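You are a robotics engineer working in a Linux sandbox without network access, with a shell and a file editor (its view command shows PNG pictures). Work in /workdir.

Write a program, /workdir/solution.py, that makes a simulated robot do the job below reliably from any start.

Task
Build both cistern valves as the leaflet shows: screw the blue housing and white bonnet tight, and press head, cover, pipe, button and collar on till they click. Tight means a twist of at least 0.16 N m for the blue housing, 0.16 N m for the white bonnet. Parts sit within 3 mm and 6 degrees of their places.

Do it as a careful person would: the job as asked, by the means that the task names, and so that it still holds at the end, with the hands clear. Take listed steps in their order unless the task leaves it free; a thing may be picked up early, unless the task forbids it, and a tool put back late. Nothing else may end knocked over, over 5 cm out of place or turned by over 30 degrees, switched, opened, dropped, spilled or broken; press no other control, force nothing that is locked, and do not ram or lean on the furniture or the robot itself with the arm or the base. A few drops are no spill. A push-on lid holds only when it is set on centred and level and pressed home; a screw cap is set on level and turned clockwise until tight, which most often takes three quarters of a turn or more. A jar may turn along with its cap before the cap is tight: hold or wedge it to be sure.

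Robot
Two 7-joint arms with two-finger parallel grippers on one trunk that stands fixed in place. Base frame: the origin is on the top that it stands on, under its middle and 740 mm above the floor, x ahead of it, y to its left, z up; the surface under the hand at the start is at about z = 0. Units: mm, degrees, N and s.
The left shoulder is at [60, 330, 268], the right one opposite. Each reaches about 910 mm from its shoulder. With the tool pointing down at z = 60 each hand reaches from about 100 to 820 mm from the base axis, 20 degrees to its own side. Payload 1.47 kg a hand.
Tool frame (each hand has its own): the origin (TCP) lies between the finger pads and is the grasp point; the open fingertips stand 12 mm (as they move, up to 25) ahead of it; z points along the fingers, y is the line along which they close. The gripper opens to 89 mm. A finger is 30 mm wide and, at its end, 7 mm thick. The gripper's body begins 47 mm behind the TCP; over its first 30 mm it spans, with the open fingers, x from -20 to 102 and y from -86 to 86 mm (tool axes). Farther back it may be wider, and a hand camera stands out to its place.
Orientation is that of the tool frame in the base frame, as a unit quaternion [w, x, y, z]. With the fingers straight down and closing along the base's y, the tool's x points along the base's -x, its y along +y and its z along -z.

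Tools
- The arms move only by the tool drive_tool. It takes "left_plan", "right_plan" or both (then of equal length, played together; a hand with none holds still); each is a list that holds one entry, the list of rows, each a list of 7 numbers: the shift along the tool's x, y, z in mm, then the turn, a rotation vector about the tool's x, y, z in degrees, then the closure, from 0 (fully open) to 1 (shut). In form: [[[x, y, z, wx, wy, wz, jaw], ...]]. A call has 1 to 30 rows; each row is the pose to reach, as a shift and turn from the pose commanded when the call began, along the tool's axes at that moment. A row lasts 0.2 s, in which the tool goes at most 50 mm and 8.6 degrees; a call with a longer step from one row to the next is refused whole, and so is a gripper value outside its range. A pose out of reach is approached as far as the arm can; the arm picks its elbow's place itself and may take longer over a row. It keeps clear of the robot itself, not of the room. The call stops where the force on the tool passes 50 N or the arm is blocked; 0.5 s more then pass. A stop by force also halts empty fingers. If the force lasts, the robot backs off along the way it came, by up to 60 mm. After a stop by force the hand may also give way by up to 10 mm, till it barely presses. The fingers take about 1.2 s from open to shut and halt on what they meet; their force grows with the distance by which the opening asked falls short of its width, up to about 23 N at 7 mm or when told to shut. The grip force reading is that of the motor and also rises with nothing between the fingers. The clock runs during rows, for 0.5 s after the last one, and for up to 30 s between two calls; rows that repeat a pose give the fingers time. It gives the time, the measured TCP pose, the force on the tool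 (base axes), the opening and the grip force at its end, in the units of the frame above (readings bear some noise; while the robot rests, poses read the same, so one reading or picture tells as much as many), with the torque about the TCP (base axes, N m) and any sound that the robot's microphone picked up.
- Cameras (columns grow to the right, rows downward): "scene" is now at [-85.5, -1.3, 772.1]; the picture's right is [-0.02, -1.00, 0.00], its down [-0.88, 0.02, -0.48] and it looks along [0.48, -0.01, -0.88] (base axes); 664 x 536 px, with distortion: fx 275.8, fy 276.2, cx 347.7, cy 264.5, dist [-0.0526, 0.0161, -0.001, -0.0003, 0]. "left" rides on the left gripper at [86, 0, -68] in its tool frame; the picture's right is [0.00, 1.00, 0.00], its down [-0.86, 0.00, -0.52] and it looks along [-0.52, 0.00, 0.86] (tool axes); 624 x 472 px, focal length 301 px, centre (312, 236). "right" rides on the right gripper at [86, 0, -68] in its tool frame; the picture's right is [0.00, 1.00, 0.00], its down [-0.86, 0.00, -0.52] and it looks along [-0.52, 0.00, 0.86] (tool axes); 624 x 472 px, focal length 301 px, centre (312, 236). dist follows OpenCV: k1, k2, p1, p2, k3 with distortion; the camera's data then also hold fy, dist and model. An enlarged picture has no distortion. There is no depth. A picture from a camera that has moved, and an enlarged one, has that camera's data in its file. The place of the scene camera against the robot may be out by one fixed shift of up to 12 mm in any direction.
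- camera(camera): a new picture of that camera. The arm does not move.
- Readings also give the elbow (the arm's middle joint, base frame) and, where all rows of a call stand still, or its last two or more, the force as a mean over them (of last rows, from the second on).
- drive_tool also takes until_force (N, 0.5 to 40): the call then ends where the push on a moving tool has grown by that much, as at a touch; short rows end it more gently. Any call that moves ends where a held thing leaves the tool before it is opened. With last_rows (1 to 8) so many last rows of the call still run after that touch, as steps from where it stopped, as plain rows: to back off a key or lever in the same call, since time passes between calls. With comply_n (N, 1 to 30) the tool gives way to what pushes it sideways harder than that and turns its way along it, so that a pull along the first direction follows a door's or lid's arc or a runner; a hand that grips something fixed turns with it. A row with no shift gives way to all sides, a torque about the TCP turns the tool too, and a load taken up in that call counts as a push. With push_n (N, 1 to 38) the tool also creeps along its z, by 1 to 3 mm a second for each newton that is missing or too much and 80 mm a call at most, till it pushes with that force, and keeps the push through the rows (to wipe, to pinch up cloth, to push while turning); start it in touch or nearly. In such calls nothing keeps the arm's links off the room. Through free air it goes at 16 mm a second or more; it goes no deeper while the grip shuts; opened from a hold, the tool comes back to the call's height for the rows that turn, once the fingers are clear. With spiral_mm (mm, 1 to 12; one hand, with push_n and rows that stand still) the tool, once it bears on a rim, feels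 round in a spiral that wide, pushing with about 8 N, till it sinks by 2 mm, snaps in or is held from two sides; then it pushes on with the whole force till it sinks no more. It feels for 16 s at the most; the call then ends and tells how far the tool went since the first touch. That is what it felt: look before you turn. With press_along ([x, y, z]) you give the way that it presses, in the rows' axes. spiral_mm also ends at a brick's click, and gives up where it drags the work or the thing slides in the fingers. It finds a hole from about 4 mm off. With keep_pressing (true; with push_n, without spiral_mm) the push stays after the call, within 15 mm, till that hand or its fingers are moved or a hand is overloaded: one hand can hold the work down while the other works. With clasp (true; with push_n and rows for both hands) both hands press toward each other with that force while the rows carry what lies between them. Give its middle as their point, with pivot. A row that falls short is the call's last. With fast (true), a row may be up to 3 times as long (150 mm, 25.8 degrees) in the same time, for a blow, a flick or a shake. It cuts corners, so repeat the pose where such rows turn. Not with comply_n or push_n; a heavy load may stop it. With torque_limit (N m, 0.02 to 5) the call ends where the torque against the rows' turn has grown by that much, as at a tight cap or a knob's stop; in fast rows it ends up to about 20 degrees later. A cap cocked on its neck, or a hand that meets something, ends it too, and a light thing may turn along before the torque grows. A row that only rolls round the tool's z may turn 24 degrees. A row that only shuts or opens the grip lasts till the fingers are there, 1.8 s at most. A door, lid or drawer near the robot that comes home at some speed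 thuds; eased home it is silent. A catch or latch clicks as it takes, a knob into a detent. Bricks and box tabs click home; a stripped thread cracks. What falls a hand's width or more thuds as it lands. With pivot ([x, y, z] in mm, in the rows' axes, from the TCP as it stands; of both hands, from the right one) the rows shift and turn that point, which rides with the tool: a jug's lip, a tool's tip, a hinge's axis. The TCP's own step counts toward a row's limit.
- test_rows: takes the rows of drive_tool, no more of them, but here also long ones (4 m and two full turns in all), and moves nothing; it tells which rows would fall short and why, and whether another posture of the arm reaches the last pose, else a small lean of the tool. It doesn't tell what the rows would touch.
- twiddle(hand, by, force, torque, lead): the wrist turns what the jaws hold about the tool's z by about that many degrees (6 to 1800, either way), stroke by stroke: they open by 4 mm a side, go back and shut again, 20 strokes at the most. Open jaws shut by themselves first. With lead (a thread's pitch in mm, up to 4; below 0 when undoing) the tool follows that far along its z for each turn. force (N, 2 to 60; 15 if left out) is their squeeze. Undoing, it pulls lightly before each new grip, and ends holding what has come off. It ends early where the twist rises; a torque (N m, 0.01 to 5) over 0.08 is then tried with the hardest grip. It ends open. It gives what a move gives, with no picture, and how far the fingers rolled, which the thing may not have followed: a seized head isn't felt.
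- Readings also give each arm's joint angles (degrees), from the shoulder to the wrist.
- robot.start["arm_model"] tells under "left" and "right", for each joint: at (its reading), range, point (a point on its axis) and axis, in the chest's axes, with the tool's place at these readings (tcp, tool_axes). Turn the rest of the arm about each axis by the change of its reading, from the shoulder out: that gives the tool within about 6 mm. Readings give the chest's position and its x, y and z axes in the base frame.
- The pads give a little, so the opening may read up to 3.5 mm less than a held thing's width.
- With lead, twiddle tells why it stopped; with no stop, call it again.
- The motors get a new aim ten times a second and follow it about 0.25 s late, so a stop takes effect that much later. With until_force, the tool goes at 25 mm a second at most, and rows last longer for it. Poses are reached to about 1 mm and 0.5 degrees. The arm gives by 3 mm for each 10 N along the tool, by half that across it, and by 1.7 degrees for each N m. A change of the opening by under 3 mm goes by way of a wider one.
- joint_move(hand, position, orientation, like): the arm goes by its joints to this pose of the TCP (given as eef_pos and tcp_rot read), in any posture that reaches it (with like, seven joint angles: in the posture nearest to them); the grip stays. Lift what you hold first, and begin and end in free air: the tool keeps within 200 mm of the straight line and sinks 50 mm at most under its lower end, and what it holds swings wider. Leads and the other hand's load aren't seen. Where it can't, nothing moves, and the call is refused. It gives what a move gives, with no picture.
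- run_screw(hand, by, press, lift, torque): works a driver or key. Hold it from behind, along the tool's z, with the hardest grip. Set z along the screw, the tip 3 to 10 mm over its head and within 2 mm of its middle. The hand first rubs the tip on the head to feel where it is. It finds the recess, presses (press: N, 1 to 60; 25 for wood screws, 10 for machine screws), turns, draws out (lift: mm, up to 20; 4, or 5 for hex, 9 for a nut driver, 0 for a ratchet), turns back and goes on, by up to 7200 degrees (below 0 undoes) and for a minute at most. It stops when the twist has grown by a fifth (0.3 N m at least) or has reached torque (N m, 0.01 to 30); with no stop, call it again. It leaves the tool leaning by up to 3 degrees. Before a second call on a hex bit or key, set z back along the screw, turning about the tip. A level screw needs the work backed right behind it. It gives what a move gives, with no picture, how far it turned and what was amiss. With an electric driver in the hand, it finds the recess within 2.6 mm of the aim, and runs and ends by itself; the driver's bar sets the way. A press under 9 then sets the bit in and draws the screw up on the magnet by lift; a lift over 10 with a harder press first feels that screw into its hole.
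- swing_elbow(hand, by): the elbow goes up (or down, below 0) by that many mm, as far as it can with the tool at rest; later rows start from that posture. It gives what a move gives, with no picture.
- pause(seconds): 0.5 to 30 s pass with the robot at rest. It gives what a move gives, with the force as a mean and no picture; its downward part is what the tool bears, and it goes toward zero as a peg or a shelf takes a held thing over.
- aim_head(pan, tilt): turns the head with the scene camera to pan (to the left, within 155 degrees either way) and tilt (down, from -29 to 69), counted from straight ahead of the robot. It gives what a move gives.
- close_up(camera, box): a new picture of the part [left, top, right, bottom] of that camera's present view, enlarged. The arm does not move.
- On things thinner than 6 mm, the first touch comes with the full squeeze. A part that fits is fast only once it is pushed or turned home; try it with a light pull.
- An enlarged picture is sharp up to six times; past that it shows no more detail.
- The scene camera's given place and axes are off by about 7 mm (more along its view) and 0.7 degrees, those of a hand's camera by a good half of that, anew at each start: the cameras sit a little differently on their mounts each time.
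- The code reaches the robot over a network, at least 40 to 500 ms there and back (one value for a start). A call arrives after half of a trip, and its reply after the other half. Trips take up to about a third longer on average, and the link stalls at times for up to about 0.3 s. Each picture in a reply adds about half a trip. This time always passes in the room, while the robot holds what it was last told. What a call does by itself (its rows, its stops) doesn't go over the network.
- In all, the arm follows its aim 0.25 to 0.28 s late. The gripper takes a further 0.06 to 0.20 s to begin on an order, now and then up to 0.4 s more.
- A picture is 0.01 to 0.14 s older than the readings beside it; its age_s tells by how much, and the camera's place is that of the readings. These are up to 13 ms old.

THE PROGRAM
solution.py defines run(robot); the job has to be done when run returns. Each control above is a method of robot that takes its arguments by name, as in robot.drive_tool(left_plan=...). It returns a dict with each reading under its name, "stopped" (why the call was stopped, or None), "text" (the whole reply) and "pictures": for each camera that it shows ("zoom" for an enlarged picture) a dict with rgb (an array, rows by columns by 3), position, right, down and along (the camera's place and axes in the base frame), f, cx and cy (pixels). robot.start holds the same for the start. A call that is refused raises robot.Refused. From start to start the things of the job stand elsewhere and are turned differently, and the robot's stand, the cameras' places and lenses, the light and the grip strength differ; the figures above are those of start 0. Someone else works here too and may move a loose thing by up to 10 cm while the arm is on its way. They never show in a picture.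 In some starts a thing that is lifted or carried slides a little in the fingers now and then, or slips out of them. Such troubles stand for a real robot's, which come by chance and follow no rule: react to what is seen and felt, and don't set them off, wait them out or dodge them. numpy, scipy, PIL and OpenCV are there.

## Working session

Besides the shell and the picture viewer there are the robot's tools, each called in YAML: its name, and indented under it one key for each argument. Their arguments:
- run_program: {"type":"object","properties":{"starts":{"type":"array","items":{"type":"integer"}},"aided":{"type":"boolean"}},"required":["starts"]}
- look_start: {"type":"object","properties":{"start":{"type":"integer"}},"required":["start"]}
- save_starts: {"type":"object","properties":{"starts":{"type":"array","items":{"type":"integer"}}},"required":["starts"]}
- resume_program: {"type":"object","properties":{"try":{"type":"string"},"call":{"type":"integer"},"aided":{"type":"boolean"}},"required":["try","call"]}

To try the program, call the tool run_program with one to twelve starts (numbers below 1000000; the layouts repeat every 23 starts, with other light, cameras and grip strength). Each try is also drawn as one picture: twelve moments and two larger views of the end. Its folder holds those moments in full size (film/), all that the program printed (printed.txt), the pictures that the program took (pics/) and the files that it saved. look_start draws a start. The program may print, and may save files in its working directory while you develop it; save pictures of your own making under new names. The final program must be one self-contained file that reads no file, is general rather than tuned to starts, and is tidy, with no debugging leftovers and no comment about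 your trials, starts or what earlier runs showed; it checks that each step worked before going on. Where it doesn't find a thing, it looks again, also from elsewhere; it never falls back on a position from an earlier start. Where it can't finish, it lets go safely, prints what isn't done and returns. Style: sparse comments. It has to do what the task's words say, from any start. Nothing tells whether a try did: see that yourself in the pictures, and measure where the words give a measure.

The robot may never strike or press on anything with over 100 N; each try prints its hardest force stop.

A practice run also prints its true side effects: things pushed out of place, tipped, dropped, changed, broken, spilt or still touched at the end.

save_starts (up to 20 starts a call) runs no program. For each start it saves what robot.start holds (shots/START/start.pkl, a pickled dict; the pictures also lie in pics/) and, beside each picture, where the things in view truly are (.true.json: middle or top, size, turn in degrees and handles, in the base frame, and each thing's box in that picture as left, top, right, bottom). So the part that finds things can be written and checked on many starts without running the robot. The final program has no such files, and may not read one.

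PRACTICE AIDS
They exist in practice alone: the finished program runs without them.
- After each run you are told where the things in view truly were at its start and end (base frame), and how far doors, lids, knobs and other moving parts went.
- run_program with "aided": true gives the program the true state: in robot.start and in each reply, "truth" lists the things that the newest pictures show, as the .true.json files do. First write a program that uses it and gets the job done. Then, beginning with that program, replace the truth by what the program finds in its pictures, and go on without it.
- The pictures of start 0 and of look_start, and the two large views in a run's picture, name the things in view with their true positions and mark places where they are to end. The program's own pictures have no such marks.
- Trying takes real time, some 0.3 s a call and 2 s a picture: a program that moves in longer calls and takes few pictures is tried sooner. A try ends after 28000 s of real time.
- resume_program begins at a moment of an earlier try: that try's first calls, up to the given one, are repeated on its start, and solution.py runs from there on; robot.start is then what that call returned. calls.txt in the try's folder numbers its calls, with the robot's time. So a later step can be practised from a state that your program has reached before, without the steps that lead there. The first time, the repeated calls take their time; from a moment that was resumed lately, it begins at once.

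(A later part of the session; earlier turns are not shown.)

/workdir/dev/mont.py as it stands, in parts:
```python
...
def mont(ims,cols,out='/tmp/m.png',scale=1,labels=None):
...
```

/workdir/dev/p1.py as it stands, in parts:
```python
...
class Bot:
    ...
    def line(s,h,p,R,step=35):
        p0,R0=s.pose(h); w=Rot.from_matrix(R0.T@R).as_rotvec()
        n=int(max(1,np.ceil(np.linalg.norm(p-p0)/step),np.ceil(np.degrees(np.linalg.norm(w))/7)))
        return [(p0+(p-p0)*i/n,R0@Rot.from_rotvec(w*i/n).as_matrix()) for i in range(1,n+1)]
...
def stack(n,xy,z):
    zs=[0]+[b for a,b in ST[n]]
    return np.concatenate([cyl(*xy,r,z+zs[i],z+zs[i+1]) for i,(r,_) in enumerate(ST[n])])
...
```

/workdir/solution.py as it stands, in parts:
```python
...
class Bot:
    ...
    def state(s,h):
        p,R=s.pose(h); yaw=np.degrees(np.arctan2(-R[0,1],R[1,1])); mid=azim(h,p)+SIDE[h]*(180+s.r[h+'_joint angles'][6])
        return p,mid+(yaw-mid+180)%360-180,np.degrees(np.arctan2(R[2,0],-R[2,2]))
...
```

```bash
cd /workdir && ls runs/013_start0/pics | head -8; ls runs/013_start0/pics | wc -l; head -5 runs/013_start0/calls.txt | cut -c1-200; python3 -c "
import pickle,numpy as np,cv2
T=pickle.load(open('dev/truth.pkl','rb'))
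im=np.full((900,1500,3),255,np.uint8)
px=lambda x,y:(int(750-y),int(800-x))
for x in range(-100,801,100): cv2.line(im,px(x,-750),px(x,750),(220,220,220)); cv2.putText(im,str(x),px(x,745),0,.5,(0,0,0))
for y in range(-700,701,100): cv2.line(im,px(-100,y),px(800,y),(220,220,220)); cv2.putText(im,str(y),px(-90,y),0,.5,(0,0,0))
for s in range(20):
    for n,t in T[s].items():
        if n=='leaflet':
            a=np.radians(t['yaw']); c=np.array(t['centre'][:2]); u=np.array([np.cos(a),np.sin(a)]); v=np.array([u[1],-u[0]])
            cv2.line(im,px(*(c+210*u+96*v)),px(*(c-210*u+96*v)),(0,160,0)); continue
        cv2.circle(im,px(*t['centre'][:2]),int(t['size'][0]/2),(200,0,0)); cv2.putText(im,n.split()[-1][:3]+str(s),px(*t['centre'][:2]),0,.35,(0,0,200))
for y in (330,-330): cv2.circle(im,px(60,y),63,(0,0,0),2); cv2.circle(im,px(60,y),190,(0,0,0),1)
cv2.circle(im,px(0,0),40,(0,0,0),2)
cv2.imwrite('/tmp/m.png',im)
"
```

```text
113_zoom.json
113_zoom.png
117_zoom.json
117_zoom.png
119_zoom.json
119_zoom.png
123_zoom.json
123_zoom.png
104
1 3.8 s drive_tool
2 9.0 s drive_tool
3 13.4 s drive_tool
4 13.5 s close_up
5 15.0 s drive_tool
```

View /tmp/m.png

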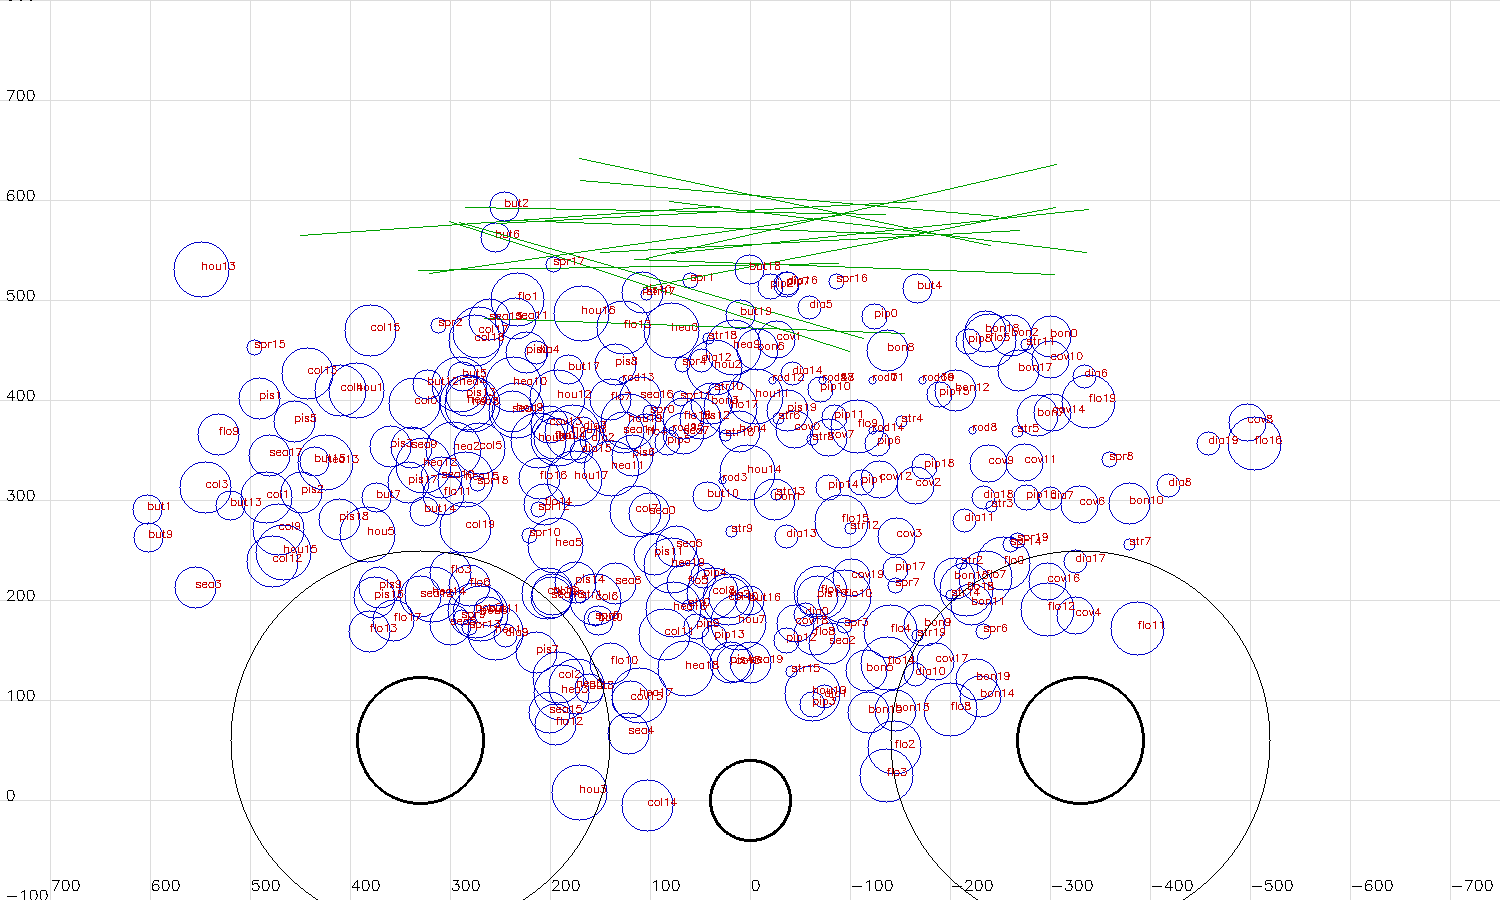

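```bash
mkdir -p /workdir/src && cd /workdir/src && cat > a_model.py <<'EOF'
"""Builds the fill valve and the flush valve on their fixture, in the leaflet's order."""
import re
from dataclasses import dataclass

import cv2
import numpy as np
from scipy.optimize import least_squares
from scipy.spatial.transform import Rotation

UP = np.array([0.0, 0.0, 1.0])
SIDE = {'left': 1, 'right': -1}
STROKE = 89.0


class Setback(Exception):
    """A step did not work out; the job looks again and retries."""


def unit(v):
    return v / (np.linalg.norm(v, axis=-1, keepdims=True) + 1e-12)


def heading(deg):
    return np.array([np.cos(np.radians(deg)), np.sin(np.radians(deg)), 0.0])


def angle(a, b):
    return float(np.degrees(np.arccos(np.clip(a @ b, -1, 1))))


def turn(vector):
    return Rotation.from_rotvec(vector, degrees=True).as_matrix()


def attitude(yaw, tilt=0.0):
    """Tool axes. Yaw is the way the hand camera faces; a positive tilt raises the camera."""
    return turn(UP * yaw) @ np.diag([-1.0, 1.0, -1.0]) @ turn([0, tilt, 0])


def fingertip(width):
    """How far the fingertips stand ahead of the TCP."""
    return np.sqrt(55 ** 2 - (width / 2 - 9) ** 2) - 29.8


def hand_boxes(width):
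    """The +y half of the hand as boxes (x0, x1, y0, y1, z0, z1) in the tool frame."""
    t, a = fingertip(width), width / 2
    return np.array([
        (-16, 16, a, a + 7, t - 40, t), (-9, 9, a, a + 14, t - 42, t - 9),
        (-15, 15, a, a + 21, t - 60, t - 40), (-12, 12, a, a + 34, t - 80, t - 52),
        (-9, 9, a, min(a + 52, 87), t - 100, t - 61), (-22, 31, 0, 54, -80, -46),
        (-37, 38, 0, 54, -160, -80), (-58, -30, 0, 16, -121, -79), (73, 111, 0, 14, -101, -64),
        (35, 90, 0, 6, -128, -86), (-48, 48, 0, 48, -330, -150)], float)
EOF
cat > c_arm.py <<'EOF'


class Arm:
    """One arm. A stance is (TCP, yaw, tilt); routes run in polar coordinates round the shoulder."""

    def __init__(self, link, name):
        self.link, self.name, self.side = link, name, SIDE[name]
        self.base = np.array(link.robot.start['arm_model'][name]['point'][0]) * [1, 1, 0]
        self.jaw = 1.0 if self.read('grip_force') > 5 else self.closure(self.width)

    def read(self, key):
        return self.link.state[f'{self.name}_{key}']

    @property
    def width(self):
        return self.read('gripper_width')

    @staticmethod
    def closure(width):
        return float(np.clip(1 - width / STROKE, 0, 1))

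    def pose(self):
        w, x, y, z = self.read('tcp_rot')
        return np.array(self.read('eef_pos'), float), Rotation.from_quat([x, y, z, w]).as_matrix()

    def bearing(self, p):
        return float(np.degrees(np.arctan2(p[1] - self.base[1], p[0] - self.base[0])))

    def radius(self, p):
        return float(np.linalg.norm(p[:2] - self.base[:2]))

    def yaw_at(self, p, roll):
        """The yaw at which the last joint is about `roll` degrees into its range."""
        return self.bearing(p) + self.side * roll

    def polar(self, bearing, radius, z, roll, tilt):
        """A stance given as for the left arm and mirrored for the right one."""
        p = self.base + radius * heading(self.side * bearing) + z * UP
        return p, self.yaw_at(p, roll), tilt

    def stance(self):
        p, R = self.pose()
        yaw = np.degrees(np.arctan2(-R[0, 1], R[1, 1]))
        near = self.yaw_at(p, 180 + self.read('joint angles')[6])
        return p, near + (yaw - near + 180) % 360 - 180, np.degrees(np.arctan2(R[2, 0], -R[2, 2]))

    def swing(self, a, b, step=42.0, twist=7.5):
        ends = np.array([[self.radius(p), self.bearing(p), p[2], yaw, tilt] for p, yaw, tilt in (a, b)])
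        d = ends[1] - ends[0]
        length = np.linalg.norm([d[0], np.radians(d[1]) * ends[:, 0].max(), d[2]])
        n = int(np.ceil(max(length / step, np.hypot(d[3], d[4]) / twist) - 0.02))
        way = [ends[0] + d * i / n for i in range(1, n + 1)]
        return [(self.base + r * heading(az) + z * UP, attitude(yaw, tilt)) for r, az, z, yaw, tilt in way]

    def route(self, stances, **pace):
        stances = [self.stance()] + list(stances)
        return [pose for a, b in zip(stances, stances[1:]) for pose in self.swing(a, b, **pace)]

    def over(self, goal, height):
        """Stances that lead up to a safe height, across, and down to the goal."""
        here = self.stance()
        lifted = [(np.array([p[0], p[1], max(p[2], height)]), yaw, tilt) for p, yaw, tilt in (here, goal)]
        return lifted + [goal]

    def rows(self, poses):
        p0, R0 = self.pose()
        rows, last = [], np.zeros(3)
        for p, R in poses:
            w = Rotation.from_matrix(R0.T @ R).as_rotvec(degrees=True)
            last = min((w, w - 360 * unit(w)), key=lambda v: np.linalg.norm(v - last))
            rows.append([*(R0.T @ (p - p0)).tolist(), *last.tolist(), self.jaw])
        return rows

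    def reaches(self, stances):
        step = 60.0
        while len(poses := self.route(stances, step=step, twist=step / 2.5)) > 30:
            step *= 1.2
        if not poses:
            return True
        try:
            reply = self.link.call('test_rows', **{self.name + '_plan': [self.rows(poses)]})
        except self.link.robot.Refused:
            return False
        return 'every row is in reach' in reply['text']

    def drive(self, rows, **options):
        return self.link.call('drive_tool', **{self.name + '_plan': [rows]}, **options)

    def follow(self, poses, **options):
        """Returns whether all poses were played."""
        while poses:
            rows = self.rows(poses[:30])
            n = next((i for i, row in enumerate(rows) if np.linalg.norm(row[3:6]) > 165), len(rows))
            if self.drive(rows[:n], **options)['stopped']:
                return False
            poses = poses[n:]
        return True

    def travel(self, stances, width=None):
        if width is not None:
            self.jaw = self.closure(width)
        played = self.follow(self.route(stances) or [self.pose()])
        if not played or np.linalg.norm(self.pose()[0] - stances[-1][0]) > 12:
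            raise Setback(f'the {self.name} arm fell short')

    def go(self, p, R=None, step=30.0, **options):
        p0, R0 = self.pose()
        w = Rotation.from_matrix(R0.T @ (R0 if R is None else R)).as_rotvec(degrees=True)
        n = int(np.ceil(max(np.linalg.norm(p - p0) / step, np.linalg.norm(w) / 7, 1)))
        return self.follow([(p0 + (p - p0) * i / n, R0 @ turn(w * i / n)) for i in range(1, n + 1)], **options)

    def still(self, rows=1, **options):
        return self.drive([[0, 0, 0, 0, 0, 0, self.jaw]] * rows, **options)

    def grip(self, width):
        self.jaw = self.closure(width)
        return self.still()


class Link:
    """The robot with its latest readings and what its microphone has heard."""

    def __init__(self, robot):
        self.robot, self.state, self.heard = robot, robot.start, []

    def call(self, control, **arguments):
        reply = getattr(self.robot, control)(**arguments)
        if 'left_eef_pos' in reply:
            self.state = reply
        self.heard += re.findall(r'heard: (.*)', reply['text'])
        return reply
EOF
cat > z_rec.py <<'EOF'


import pickle as _pickle, time as _time
class Recorder:
    def __init__(s, robot):
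        s._r = robot; s.start = robot.start; s.Refused = robot.Refused; s.tag = ''; s.truth = {}; s.t0 = _time.time()
        s._f = open('rec.pkl', 'wb'); s._put('start', {}, robot.start); s.n = 0
    def _put(s, name, k, r):
        for t in r.get('truth') or []: s.truth[t['name']] = dict(t, when=r.get('time_s'))
        r = dict(r)
        if r.get('pictures'):
            r['pictures'] = {c: dict(p, rgb=cv2.imencode('.png', p['rgb'])[1].tobytes()) for c, p in r['pictures'].items()}
        _pickle.dump((name, k, r, s.tag), s._f); s._f.flush()
    def __getattr__(s, name):
        def f(**k):
            s.n += 1
            try: r = getattr(s._r, name)(**k)
            except s.Refused as e:
                s._put(name, k, {'refused': str(e)}); print('   [refused]', name, e); raise
            s._put(name, k, r); return r
        return f
EOF
cat > x_survey.py <<'EOF'

SURVEY = [(-40, 450, 360, 40, 15), (10, 400, 360, 20, 15), (-15, 380, 360, 105, 15), (30, 330, 360, 150, 15), (-45, 310, 360, 225, 15), (-20, 400, 360, 290, 15)]
PARK = (50, 380, 340, 120, 0)
QUAD = [[0, 0, 312, 236], [312, 0, 624, 236], [0, 150, 312, 386], [312, 150, 624, 386]]
def run(robot):
    robot = Recorder(robot); link = Link(robot); arms = [Arm(link, n) for n in SIDE]
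    print('t0', _time.time())
    for a in arms: a.travel(a.over(a.polar(*PARK), 340))
    link.call('aim_head', pan=0, tilt=65); robot.tag = 'scene'
    link.call('camera', camera='scene')
    for box in ([180,130,346,264],[346,130,512,264],[180,250,346,384],[346,250,512,384]): link.call('close_up', camera='scene', box=box)
    for a in arms:
        for i, s in enumerate(SURVEY):
            robot.tag = f'survey {a.name} {i}'
            try: a.travel([a.polar(*s)], width=89)
            except Setback as e: print(robot.tag, e, link.state['text'][-200:])
            print(robot.tag, link.state['time_s'], a.read('eef_pos'), a.read('joint angles'))
            link.call('camera', camera=a.name)
            for q in QUAD: link.call('close_up', camera=a.name, box=q)
        f = np.array(robot.truth['orange push rod']['centre']) * [1, 1, 0] - [125, -72 - 8, 0]
        for i, roll in enumerate((300, 210, 120, 30)):
            robot.tag = f'ring {a.name} {i}'
            yaw = a.yaw_at(f, roll); p = f - 30 * heading(yaw) + 270 * UP
            ok = a.reaches(a.over((p, yaw, 0), 270))
            print(robot.tag, ok, link.state['time_s'])
            if not ok: continue
            a.travel(a.over((p, yaw, 0), 270))
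            link.call('camera', camera=a.name); link.call('close_up', camera=a.name, box=[125, 50, 499, 333])
        a.travel(a.over(a.polar(*PARK), 340)); print('park', a.read('joint angles'))
    print('t1', _time.time())
EOF
cat a_model.py c_arm.py z_rec.py x_survey.py > ../solution.py; python3 -c "import sys; sys.path.insert(0,'..'); import solution"
```

```text
(no output)
```

run_program:
  starts: [1,3,8]
  aided: true

```text
start 1: the program ran to its end; ended at 112 s after 120 calls; force stops 0; side effects: none; picture: runs/014_start1/film.png
truly, at the start (base frame, mm): black flush seal middle [389.0, 238.0, 5.0], turned 178.0 degrees; white piston middle [402.0, 491.0, 44.0], turned 34.0 degrees; orange push rod middle [420.0, 128.0, 59.0], turned -90.0 degrees; button spring middle [520.0, 60.0, 11.0], turned -82.0 degrees; teal float middle [501.0, 233.0, 23.0], turned -58.0 degrees; brass strainer middle [203.0, 170.0, 17.0], turned 152.0 degrees; red diaphragm middle [104.0, -74.0, 5.0], turned -14.0 degrees; blue housing middle [410.0, 394.0, 59.0], turned 150.0 degrees; grey valve head middle [168.0, 255.0, 15.0], turned -50.0 degrees; chrome push button middle [291.0, 603.0, 9.0], turned -129.0 degrees; button collar middle [303.0, 484.0, 21.0], turned 89.0 degrees; white bonnet middle [301.0, -24.0, 23.0], turned 44.0 degrees; green cover middle [461.0, -26.0, 9.0], turned 104.0 degrees; purple refill pipe middle [318.0, -111.0, 30.0], turned 112.0 degrees; leaflet middle [675.0, 247.0, 133.0], turned -86.0 degrees
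truly, at the end (base frame, mm): black flush seal middle [389.0, 238.0, 5.0], turned 178.0 degrees; white piston middle [402.0, 491.0, 44.0], turned 34.0 degrees; orange push rod middle [420.0, 128.0, 59.0], turned -90.0 degrees; button spring middle [520.0, 60.0, 11.0], turned -82.0 degrees; teal float middle [501.0, 233.0, 23.0], turned -58.0 degrees; brass strainer middle [203.0, 170.0, 17.0], turned 152.0 degrees; red diaphragm middle [104.0, -74.0, 5.0], turned -14.0 degrees; blue housing middle [410.0, 394.0, 59.0], turned 150.0 degrees; grey valve head middle [168.0, 255.0, 15.0], turned -50.0 degrees; chrome push button middle [291.0, 603.0, 9.0], turned -129.0 degrees; button collar middle [303.0, 484.0, 21.0], turned 89.0 degrees; white bonnet middle [301.0, -24.0, 23.0], turned 44.0 degrees; green cover middle [461.0, -26.0, 9.0], turned 104.0 degrees; purple refill pipe middle [318.0, -111.0, 30.0], turned 112.0 degrees
t0 1797970383.1770928
survey left 0 21.5 [404.3, 42.9, 361.8] [41.3, 5.3, -6.9, 87.5, 9.2, 99.6, -145.0]
survey left 1 25.4 [453.7, 399.9, 357.7] [15.1, -3.0, -27.1, 96.9, 3.5, 99.9, -161.8]
survey left 2 28.9 [427.0, 230.5, 360.7] [17.1, -21.2, -8.7, 117.6, 11.5, 81.5, -82.4]
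survey left 3 33.1 [345.2, 495.2, 358.7] [-17.3, -40.9, -12.9, 133.6, -0.9, 73.1, -27.9]
survey left 4 37.2 [279.8, 109.7, 357.2] [-1.0, -53.2, 33.0, 132.8, 19.8, 81.3, 22.9]
survey left 5 41.4 [436.1, 194.4, 360.5] [-56.5, -33.0, 62.9, 105.4, 14.4, 91.8, 91.9]
ring left 0 True 41.4
ring left 1 True 44.5
ring left 2 True 48.2
ring left 3 True 52.0
park [-13.8, -22.4, -29.2, 117.7, -11.0, 82.3, -49.7]
survey right 0 68.4 [404.7, -41.5, 360.8] [38.8, 5.6, -4.1, 87.2, 9.0, 99.7, -144.9]
survey right 1 72.3 [454.1, -398.5, 359.1] [12.6, -2.7, -24.7, 96.4, 3.8, 100.3, -161.5]
survey right 2 75.8 [426.5, -230.8, 360.8] [20.2, -21.7, -11.1, 117.9, 10.4, 81.1, -81.6]
survey right 3 79.9 [347.5, -497.0, 358.1] [-14.9, -40.5, -14.7, 133.2, -2.2, 72.9, -26.8]
survey right 4 84.1 [278.2, -110.0, 359.6] [1.1, -52.5, 31.9, 132.6, 18.3, 81.2, 24.2]
survey right 5 88.3 [437.3, -193.2, 360.0] [-54.5, -30.1, 62.9, 105.1, 12.0, 91.4, 94.6]
ring right 0 True 88.3
ring right 1 True 92.7
ring right 2 True 96.7
ring right 3 True 100.4
park [-155.6, 39.5, 127.5, 115.9, -30.3, 90.6, -31.0]
t1 1797970494.30852

start 3: the program ran to its end; ended at 151 s after 120 calls; force stops 0; side effects: none; picture: runs/014_start3/film.png
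truly, at the start (base frame, mm): black flush seal middle [213.0, 555.0, 5.0], turned 55.0 degrees; white piston middle [354.0, 360.0, 44.0], turned -174.0 degrees; yellow float middle [228.0, 300.0, 15.0], turned -45.0 degrees; orange push rod middle [320.0, 28.0, 59.0], turned -90.0 degrees; button spring middle [175.0, -94.0, 11.0], turned 80.0 degrees; teal float middle [25.0, -136.0, 23.0], turned -55.0 degrees; brass strainer middle [294.0, -241.0, 17.0], turned -67.0 degrees; red diaphragm middle [372.0, 167.0, 5.0], turned 169.0 degrees; blue housing middle [8.0, 171.0, 59.0], turned 160.0 degrees; grey valve head middle [108.0, 189.0, 15.0], turned -62.0 degrees; button collar middle [313.0, 545.0, 21.0], turned 109.0 degrees; white bonnet middle [397.0, 39.0, 23.0], turned 22.0 degrees; green cover middle [264.0, -146.0, 9.0], turned 168.0 degrees; purple refill pipe middle [96.0, -62.0, 30.0], turned -81.0 degrees; leaflet middle [570.0, 52.0, 133.0], turned -92.0 degrees
truly, at the end (base frame, mm): black flush seal middle [213.0, 555.0, 5.0], turned 55.0 degrees; white piston middle [354.0, 360.0, 44.0], turned -174.0 degrees; yellow float middle [228.0, 300.0, 15.0], turned -45.0 degrees; orange push rod middle [320.0, 28.0, 59.0], turned -90.0 degrees; button spring middle [175.0, -94.0, 11.0], turned 80.0 degrees; teal float middle [25.0, -136.0, 23.0], turned -55.0 degrees; brass strainer middle [294.0, -241.0, 17.0], turned -67.0 degrees; red diaphragm middle [372.0, 167.0, 5.0], turned 169.0 degrees; blue housing middle [8.0, 171.0, 59.0], turned 160.0 degrees; grey valve head middle [108.0, 189.0, 15.0], turned -62.0 degrees; chrome push button middle [154.0, 382.0, 9.0], turned -87.0 degrees; button collar middle [313.0, 545.0, 21.0], turned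 109.0 degrees; white bonnet middle [397.0, 39.0, 23.0], turned 22.0 degrees; green cover middle [264.0, -146.0, 9.0], turned 168.0 degrees; purple refill pipe middle [96.0, -62.0, 30.0], turned -81.0 degrees
t0 1797970382.186456
survey left 0 24.5 [405.9, 41.9, 360.2] [30.4, 5.6, 4.8, 87.4, 8.2, 99.3, -144.2]
survey left 1 30.4 [453.0, 399.0, 359.6] [4.7, -2.8, -17.2, 96.7, 4.3, 100.3, -162.0]
survey left 2 35.8 [425.4, 232.7, 357.5] [7.6, -21.2, -1.4, 118.2, 14.3, 81.9, -85.7]
survey left 3 42.2 [346.6, 495.6, 361.7] [-24.3, -39.7, -8.1, 133.0, 2.9, 73.4, -31.6]
survey left 4 48.5 [277.5, 108.9, 358.0] [-7.3, -57.3, 35.4, 132.5, 24.6, 83.7, 18.1]
survey left 5 54.6 [436.4, 194.3, 357.9] [-64.0, -41.8, 63.6, 105.1, 21.9, 94.4, 85.2]
ring left 0 True 54.6
ring left 1 True 60.2
ring left 2 True 65.1
ring left 3 True 70.0
park [-13.0, -22.4, -30.0, 117.6, -11.0, 82.0, -49.5]
survey right 0 90.4 [403.5, -40.7, 360.6] [27.2, 5.3, 8.5, 87.7, 8.2, 99.1, -143.8]
survey right 1 96.2 [453.7, -397.8, 358.8] [1.7, -2.6, -14.0, 96.5, 4.2, 100.4, -162.0]
survey right 2 101.8 [426.3, -232.4, 359.5] [4.8, -21.1, 0.9, 117.7, 15.0, 82.3, -85.8]
survey right 3 108.0 [348.2, -496.2, 359.4] [-26.3, -39.1, -6.9, 133.0, 4.4, 73.2, -33.1]
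survey right 4 114.3 [278.4, -110.5, 358.9] [-8.9, -57.7, 35.7, 132.0, 25.2, 84.7, 16.7]
survey right 5 120.8 [435.6, -193.7, 358.4] [-65.0, -43.3, 63.3, 105.0, 23.5, 95.1, 84.0]
ring right 0 True 120.8
ring right 1 True 127.1
ring right 2 True 132.0
ring right 3 True 137.0
park [-53.8, -19.4, 3.1, 118.1, 1.4, 81.0, -60.8]
t1 1797970511.919258

start 8: the program ran to its end; ended at 101 s after 120 calls; force stops 0; side effects: none; picture: runs/014_start8/film.png
truly, at the start (base frame, mm): black flush seal middle [217.0, 135.0, 5.0], turned -8.0 degrees; white piston middle [436.0, 135.0, 44.0], turned 45.0 degrees; yellow float middle [166.0, -64.0, 15.0], turned -95.0 degrees; orange push rod middle [370.0, -222.0, 59.0], turned -90.0 degrees; button spring middle [341.0, -359.0, 11.0], turned -140.0 degrees; teal float middle [91.0, -200.0, 23.0], turned 151.0 degrees; brass strainer middle [361.0, -62.0, 17.0], turned 156.0 degrees; red diaphragm middle [315.0, -418.0, 5.0], turned -167.0 degrees; blue housing middle [187.0, 270.0, 59.0], turned -99.0 degrees; grey valve head middle [396.0, 278.0, 15.0], turned 27.0 degrees; chrome push button middle [112.0, 161.0, 9.0], turned -41.0 degrees; button collar middle [207.0, 38.0, 21.0], turned 144.0 degrees; white bonnet middle [450.0, -137.0, 23.0], turned 179.0 degrees; green cover middle [378.0, -497.0, 9.0], turned 135.0 degrees; purple refill pipe middle [459.0, -218.0, 30.0], turned -28.0 degrees; leaflet middle [629.0, -98.0, 133.0], turned -92.0 degrees
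truly, at the end (base frame, mm): black flush seal middle [217.0, 135.0, 5.0], turned -8.0 degrees; white piston middle [436.0, 135.0, 44.0], turned 45.0 degrees; yellow float middle [166.0, -64.0, 15.0], turned -95.0 degrees; orange push rod middle [370.0, -222.0, 59.0], turned -90.0 degrees; button spring middle [341.0, -359.0, 11.0], turned -140.0 degrees; teal float middle [91.0, -200.0, 23.0], turned 151.0 degrees; brass strainer middle [361.0, -62.0, 17.0], turned 156.0 degrees; red diaphragm middle [315.0, -418.0, 5.0], turned -167.0 degrees; blue housing middle [187.0, 270.0, 59.0], turned -99.0 degrees; grey valve head middle [396.0, 278.0, 15.0], turned 27.0 degrees; chrome push button middle [112.0, 161.0, 9.0], turned -41.0 degrees; button collar middle [207.0, 38.0, 21.0], turned 144.0 degrees; white bonnet middle [450.0, -137.0, 23.0], turned 179.0 degrees; green cover middle [378.0, -497.0, 9.0], turned 135.0 degrees; purple refill pipe middle [459.0, -218.0, 30.0], turned -28.0 degrees
t0 1797970382.9642916
survey left 0 19.3 [405.3, 41.9, 360.3] [34.1, 5.4, 0.8, 87.6, 8.7, 99.2, -144.6]
survey left 1 23.2 [454.3, 397.7, 359.1] [8.4, -2.6, -20.4, 96.4, 3.9, 100.3, -161.7]
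survey left 2 26.7 [426.4, 233.6, 361.5] [15.0, -21.7, -7.4, 118.0, 12.0, 81.3, -83.7]
survey left 3 30.3 [344.1, 494.1, 359.5] [-18.7, -40.7, -11.6, 133.4, -0.4, 73.5, -28.1]
survey left 4 33.6 [278.9, 111.1, 360.0] [-3.0, -54.5, 33.4, 132.4, 21.2, 82.4, 21.3]
survey left 5 37.1 [438.3, 193.3, 359.0] [-59.5, -35.4, 64.0, 105.0, 16.7, 92.4, 89.8]
ring left 0 True 37.1
ring left 1 True 40.4
ring left 2 True 43.8
ring left 3 True 47.1
park [-155.0, 40.2, 127.5, 115.3, -30.6, 91.8, -30.4]
survey right 0 63.7 [405.2, -40.1, 359.9] [147.9, -24.1, -94.8, 86.8, -11.9, 100.2, -126.9]
survey right 1 67.6 [453.3, -399.2, 358.6] [82.4, -28.7, -74.4, 96.2, -17.9, 103.3, -139.7]
survey right 2 71.1 [428.2, -232.1, 361.7] [58.1, -29.6, -39.6, 117.8, -4.4, 80.2, -68.1]
survey right 3 74.8 [343.7, -494.9, 358.8] [11.4, -48.9, -29.9, 132.8, -19.3, 77.1, -10.1]
survey right 4 78.3 [278.6, -110.7, 359.4] [26.2, -43.9, 17.9, 133.5, 2.8, 77.5, 40.0]
survey right 5 82.0 [437.1, -194.3, 360.9] [-7.9, -11.7, 31.5, 105.7, -7.6, 90.1, 113.0]
ring right 0 True 82.0
ring right 1 True 84.4
ring right 2 True 87.6
ring right 3 True 91.0
park [15.8, -33.7, -48.6, 116.4, -24.6, 87.6, -36.6]
t1 1797970490.6749196
```

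```bash
cd /workdir && cat > dev/rec.py <<'EOF'
import pickle,cv2,numpy as np,glob
def load(path,decode=True):
    if not path.endswith('.pkl'): path+='/rec.pkl'
    f=open(path,'rb')
    while True:
        try: name,k,r,tag=pickle.load(f)
        except (EOFError,pickle.UnpicklingError): return
        if decode: dec(r)
        yield name,k,r,tag
def dec(r):
    for p in (r.get('pictures') or {}).values():
        if isinstance(p['rgb'],bytes): p['rgb']=cv2.imdecode(np.frombuffer(p['rgb'],np.uint8),1)
    return r
TN={'seal':'black flush seal','piston':'white piston','yellow':'yellow float','teal':'teal float','diaphragm':'red diaphragm','strainer':'brass strainer','housing':'blue housing','head':'grey valve head','button':'chrome push button','collar':'button collar','bonnet':'white bonnet','cover':'green cover','pipe':'purple refill pipe','spring':'button spring','rod':'orange push rod'}
EOF
python3 -c "
import sys; sys.path.insert(0,'dev')
from rec import *; from mont import mont
L=list(load('runs/014_start3'))
print([ (n,list(r.get('pictures') or {})) for n,k,r,t in L[:12]])
P=[(t,list(r['pictures'].values())[0]['rgb']) for n,k,r,t in L if n=='camera' and 'scene' not in t]
mont([p for t,p in P[:12]],4,labels=[t for t,p in P],scale=.8)
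P=[(t,list(r['pictures'].values())[0]['rgb']) for n,k,r,t in L if n=='close_up' and ('scene' in t or t=='survey left 4' or 'ring left' in t)]
print([p.shape for t,p in P])
mont([p for t,p in P[:12]],4,'/tmp/n.png',labels=[t for t,p in P],scale=.75)
"; du -sh runs/014*
```

```text
[('start', ['scene', 'right', 'left']), ('drive_tool', []), ('drive_tool', []), ('drive_tool', []), ('drive_tool', []), ('aim_head', []), ('camera', ['scene']), ('close_up', ['zoom']), ('close_up', ['zoom']), ('close_up', ['zoom']), ('close_up', ['zoom']), ('drive_tool', [])]
[(536, 664, 3), (536, 664, 3), (536, 664, 3), (536, 664, 3), (472, 624, 3), (472, 624, 3), (472, 624, 3), (472, 624, 3), (472, 624, 3), (472, 624, 3), (472, 624, 3), (472, 624, 3)]
60M	runs/014_start1
61M	runs/014_start3
62M	runs/014_start8
```

View /tmp/m.png

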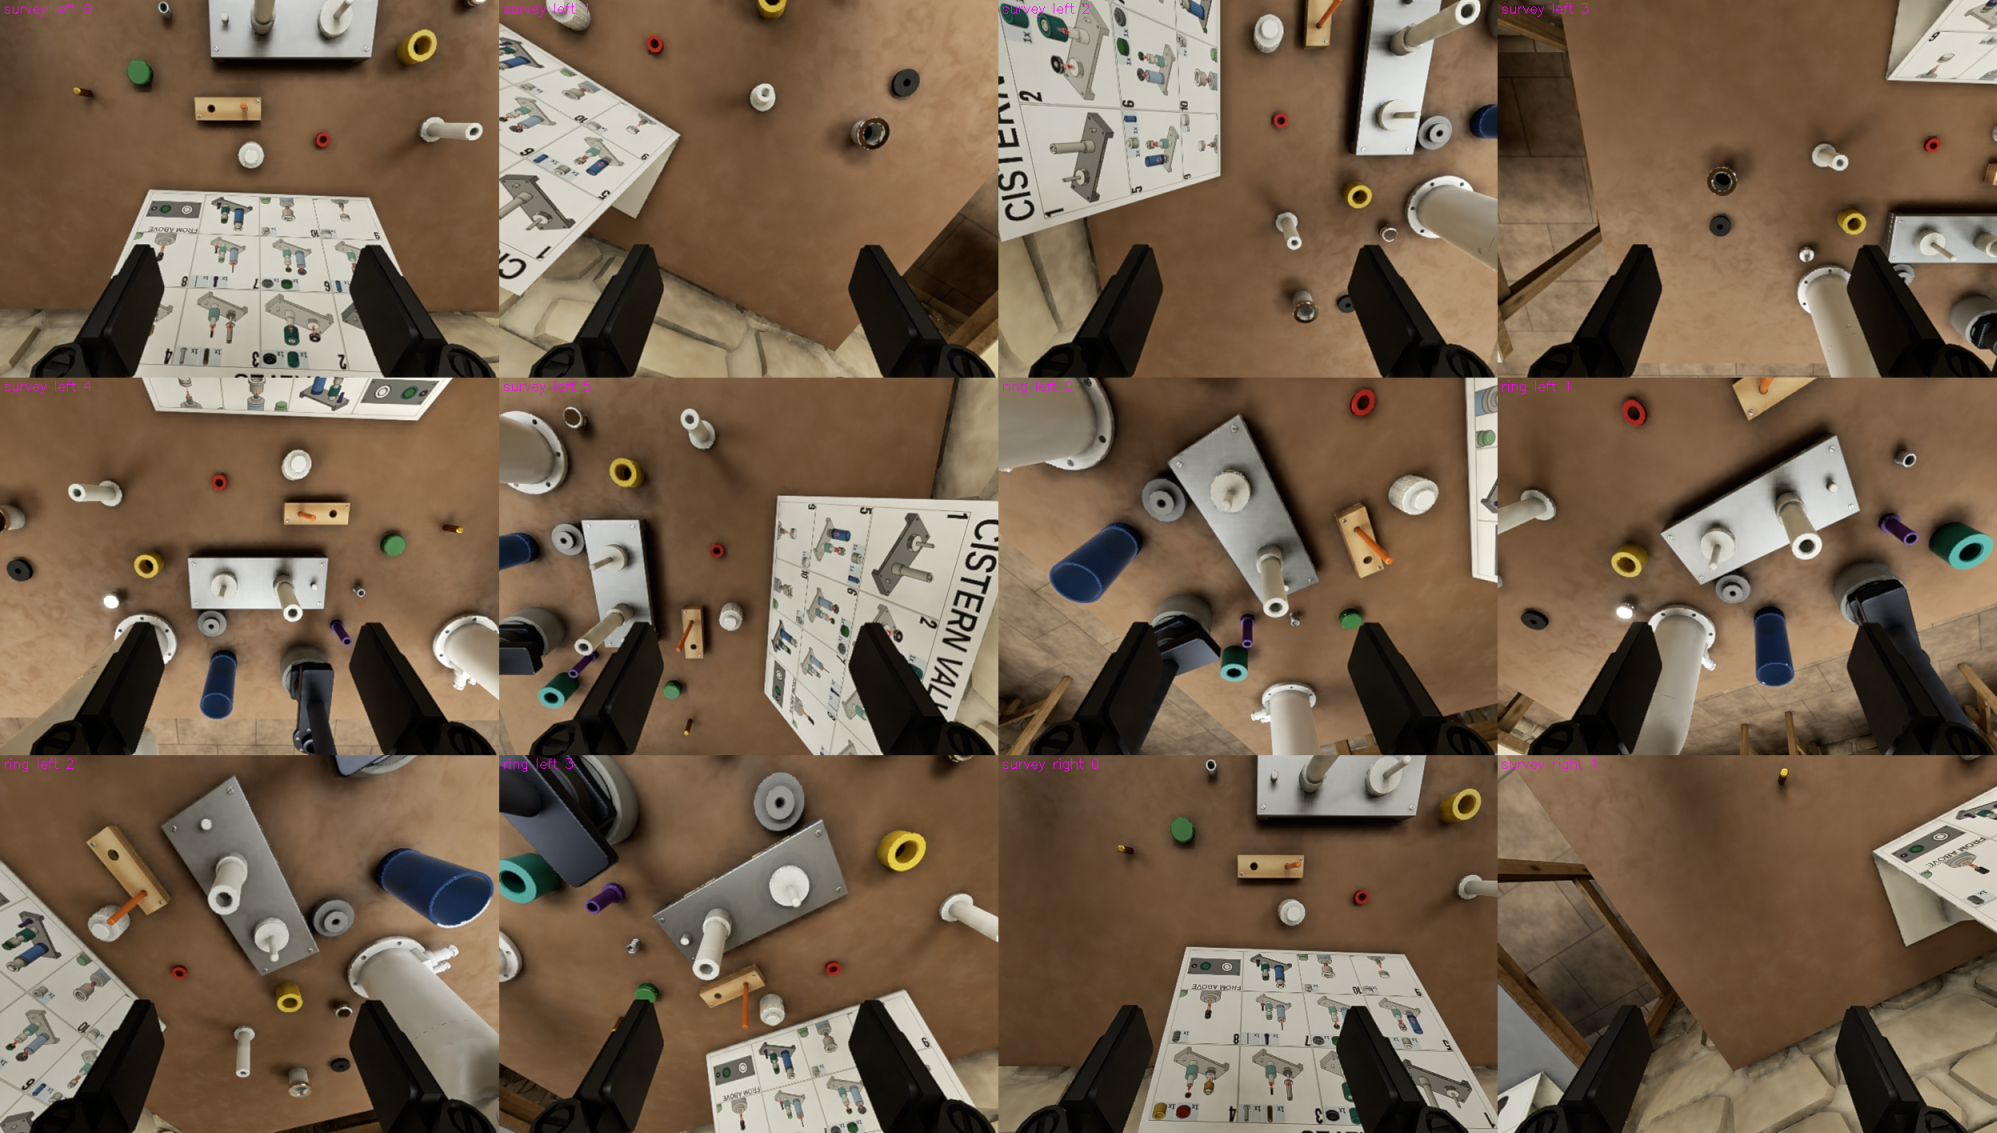

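View /tmp/n.png

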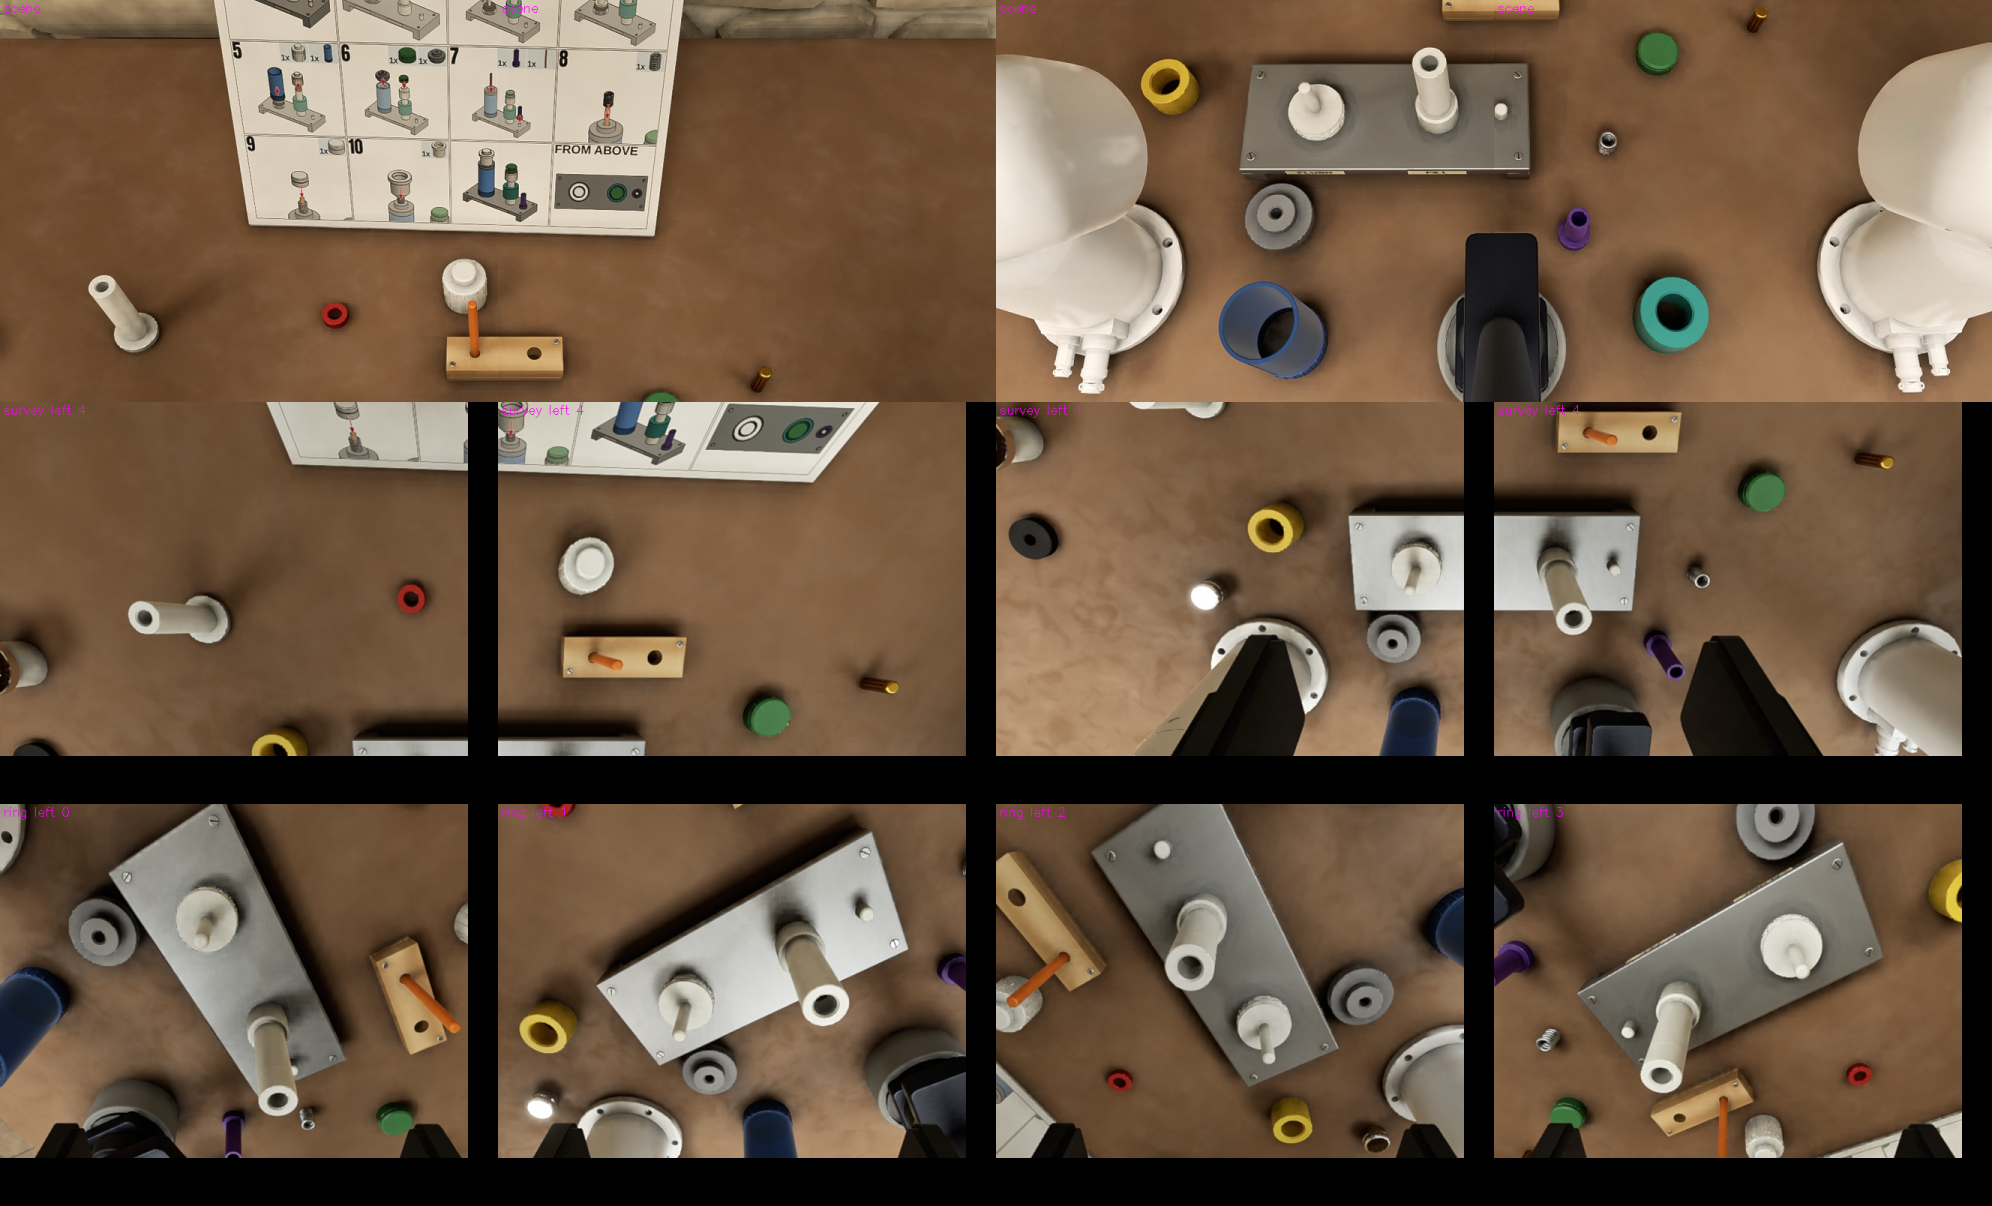

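```bash
cd /workdir && cat > dev/col.py <<'EOF'
import sys,pickle,numpy as np,cv2,json
sys.path.insert(0,'dev')
from rec import *
T=pickle.load(open('dev/truth.pkl','rb'))
def feat(rgb):
    a=np.log(cv2.GaussianBlur(rgb.astype(np.float32),(0,0),.7)+6)
    return np.stack([a[...,0]-a[...,1],a[...,2]-a[...,1],a.mean(-1)],-1)
for s in range(20):
    r=pickle.load(open(f'shots/{s}/start.pkl','rb')); out=''
    for c in ('scene','left','right'):
        rgb=r['pictures'][c]['rgb']; f=feat(rgb).reshape(-1,3)
        m=(f[:,0]>.17)&(f[:,1]<-.1)&(f[:,2]>3.5)
        t=np.median(f[m],0); w=f[(f[:,2]>np.percentile(f[:,2],93))&(rgb.reshape(-1,3).max(1)<250)]; w=np.median(w,0)
        out+=f' | {t.round(2)} {w.round(2)} d{(w-t).round(2)}'
    print(s,out)
EOF
python3 dev/col.py
```

```text
0  | [ 0.24 -0.25  4.48] [0.   0.01 5.46] d[-0.23  0.26  0.97] | [ 0.21 -0.23  4.46] [-0.01  0.01  5.23] d[-0.23  0.24  0.77] | [ 0.2  -0.23  4.49] [-0.03  0.    5.38] d[-0.22  0.23  0.88]
1  | [ 0.27 -0.28  4.27] [-0.03  0.02  5.41] d[-0.3   0.3   1.14] | [ 0.32 -0.29  4.56] [ 0.05 -0.04  5.35] d[-0.27  0.25  0.79] | [ 0.3  -0.29  4.32] [ 0.02 -0.03  5.19] d[-0.28  0.27  0.87]
2  | [ 0.25 -0.26  4.44] [-0.03  0.03  5.43] d[-0.28  0.29  0.99] | [ 0.29 -0.29  4.44] [ 0.02 -0.03  5.34] d[-0.26  0.26  0.9 ] | [ 0.24 -0.25  4.43] [-0.02  0.01  5.3 ] d[-0.26  0.26  0.88]
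3  | [ 0.25 -0.31  4.81] [nan nan nan] d[nan nan nan] | [ 0.29 -0.36  4.42] [ 0.02 -0.06  5.28] d[-0.28  0.31  0.86] | [ 0.3  -0.36  4.32] [ 0.03 -0.06  5.26] d[-0.27  0.3   0.95]
4  | [ 0.22 -0.26  4.58] [ 0.03 -0.04  5.44] d[-0.19  0.22  0.86] | [ 0.31 -0.35  4.45] [ 0.03 -0.06  5.33] d[-0.27  0.29  0.89] | [ 0.29 -0.37  4.44] [ 0.02 -0.08  5.3 ] d[-0.27  0.29  0.87]
5  | [ 0.26 -0.27  4.76] [ 0.03 -0.04  5.51] d[-0.23  0.22  0.75] | [ 0.36 -0.35  4.28] [ 0.06 -0.06  5.21] d[-0.3   0.29  0.93] | [ 0.37 -0.34  4.35] [ 0.08 -0.06  5.29] d[-0.3   0.28  0.94]
6  | [ 0.28 -0.31  4.64] [ 0.01 -0.03  5.48] d[-0.27  0.28  0.84] | [ 0.27 -0.26  4.52] [-0.    0.    5.43] d[-0.27  0.26  0.9 ] | [ 0.31 -0.33  4.53] [ 0.03 -0.06  5.37] d[-0.27  0.27  0.84]
7  | [ 0.27 -0.28  4.63] [ 0.01 -0.    5.48] d[-0.26  0.27  0.85] | [ 0.29 -0.29  4.52] [ 0.01 -0.03  5.41] d[-0.27  0.27  0.89] | [ 0.28 -0.28  4.58] [ 0.01 -0.02  5.34] d[-0.27  0.26  0.76]
8  | [ 0.27 -0.3   4.49] [ 0.01 -0.01  5.46] d[-0.27  0.3   0.98] | [ 0.26 -0.29  4.6 ] [ 0.01 -0.03  5.47] d[-0.25  0.26  0.87] | [ 0.3  -0.31  4.45] [ 0.05 -0.05  5.34] d[-0.26  0.26  0.89]
9  | [ 0.28 -0.31  4.57] [ 0.01 -0.01  5.5 ] d[-0.27  0.3   0.93] | [ 0.31 -0.32  4.41] [ 0.04 -0.04  5.29] d[-0.27  0.28  0.88] | [ 0.26 -0.31  4.55] [ 0.   -0.04  5.38] d[-0.26  0.27  0.83]
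10  | [ 0.23 -0.28  4.36] [-0.04  0.02  5.43] d[-0.27  0.3   1.07] | [ 0.27 -0.28  4.41] [ 0.02 -0.02  5.31] d[-0.25  0.26  0.91] | [ 0.26 -0.27  4.49] [ 0.01 -0.02  5.37] d[-0.25  0.25  0.88]
11  | [ 0.27 -0.3   4.49] [-0.01 -0.    5.46] d[-0.28  0.3   0.97] | [ 0.23 -0.26  4.52] [-0.03 -0.    5.33] d[-0.26  0.26  0.81] | [ 0.23 -0.27  4.47] [-0.03 -0.02  5.32] d[-0.26  0.26  0.85]
12  | [ 0.27 -0.33  4.44] [ 0.   -0.02  5.42] d[-0.26  0.31  0.99] | [ 0.28 -0.3   4.52] [ 0.03 -0.04  5.28] d[-0.24  0.26  0.76] | [ 0.27 -0.29  4.6 ] [ 0.02 -0.03  5.49] d[-0.25  0.27  0.89]
13  | [ 0.24 -0.23  4.5 ] [-0.02  0.03  5.42] d[-0.27  0.26  0.92] | [ 0.26 -0.26  4.54] [ 0.05 -0.13  5.05] d[-0.2   0.12  0.51] | [ 0.26 -0.25  4.59] [ 0.   -0.01  5.44] d[-0.25  0.24  0.84]
14  | [ 0.27 -0.25  4.5 ] [0.02 0.   5.34] d[-0.25  0.25  0.84] | [ 0.32 -0.31  4.36] [ 0.04 -0.05  5.25] d[-0.27  0.26  0.9 ] | [ 0.26 -0.28  4.32] [-0.01 -0.02  5.11] d[-0.27  0.26  0.79]
15  | [ 0.3  -0.24  4.73] [ 0.09 -0.04  5.46] d[-0.21  0.2   0.74] | [ 0.3  -0.26  4.4 ] [ 0.04 -0.03  5.26] d[-0.26  0.24  0.86] | [ 0.35 -0.27  4.34] [ 0.09 -0.04  5.24] d[-0.26  0.23  0.89]
16  | [ 0.22 -0.28  4.52] [-0.05  0.02  5.5 ] d[-0.27  0.3   0.97] | [ 0.24 -0.28  4.42] [-0.01 -0.02  5.25] d[-0.25  0.26  0.83] | [ 0.22 -0.26  4.51] [-0.03 -0.01  5.37] d[-0.25  0.26  0.86]
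17  | [ 0.28 -0.3   4.6 ] [0.   0.01 5.51] d[-0.27  0.31  0.91] | [ 0.28 -0.33  4.67] [ 0.02 -0.05  5.4 ] d[-0.26  0.28  0.72] | [ 0.27 -0.33  4.66] [ 0.01 -0.05  5.48] d[-0.26  0.28  0.82]
18  | [ 0.28 -0.29  4.49] [-0.    0.02  5.44] d[-0.28  0.3   0.95] | [ 0.27 -0.28  4.67] [ 0.   -0.01  5.49] d[-0.26  0.27  0.83] | [ 0.29 -0.3   4.42] [ 0.02 -0.03  5.28] d[-0.27  0.27  0.85]
19  | [ 0.28 -0.32  4.54] [ 0.02 -0.02  5.45] d[-0.27  0.3   0.91] | [ 0.32 -0.34  4.49] [ 0.06 -0.06  5.33] d[-0.26  0.27  0.83] | [ 0.27 -0.31  4.54] [ 0.02 -0.04  5.37] d[-0.26  0.27  0.83]
numpy/_core/fromnumeric.py:3860: RuntimeWarning: Mean of empty slice.
  return _methods._mean(a, axis=axis, dtype=dtype,
numpy/_core/_methods.py:136: RuntimeWarning: invalid value encountered in divide
  ret = um.true_divide(
```

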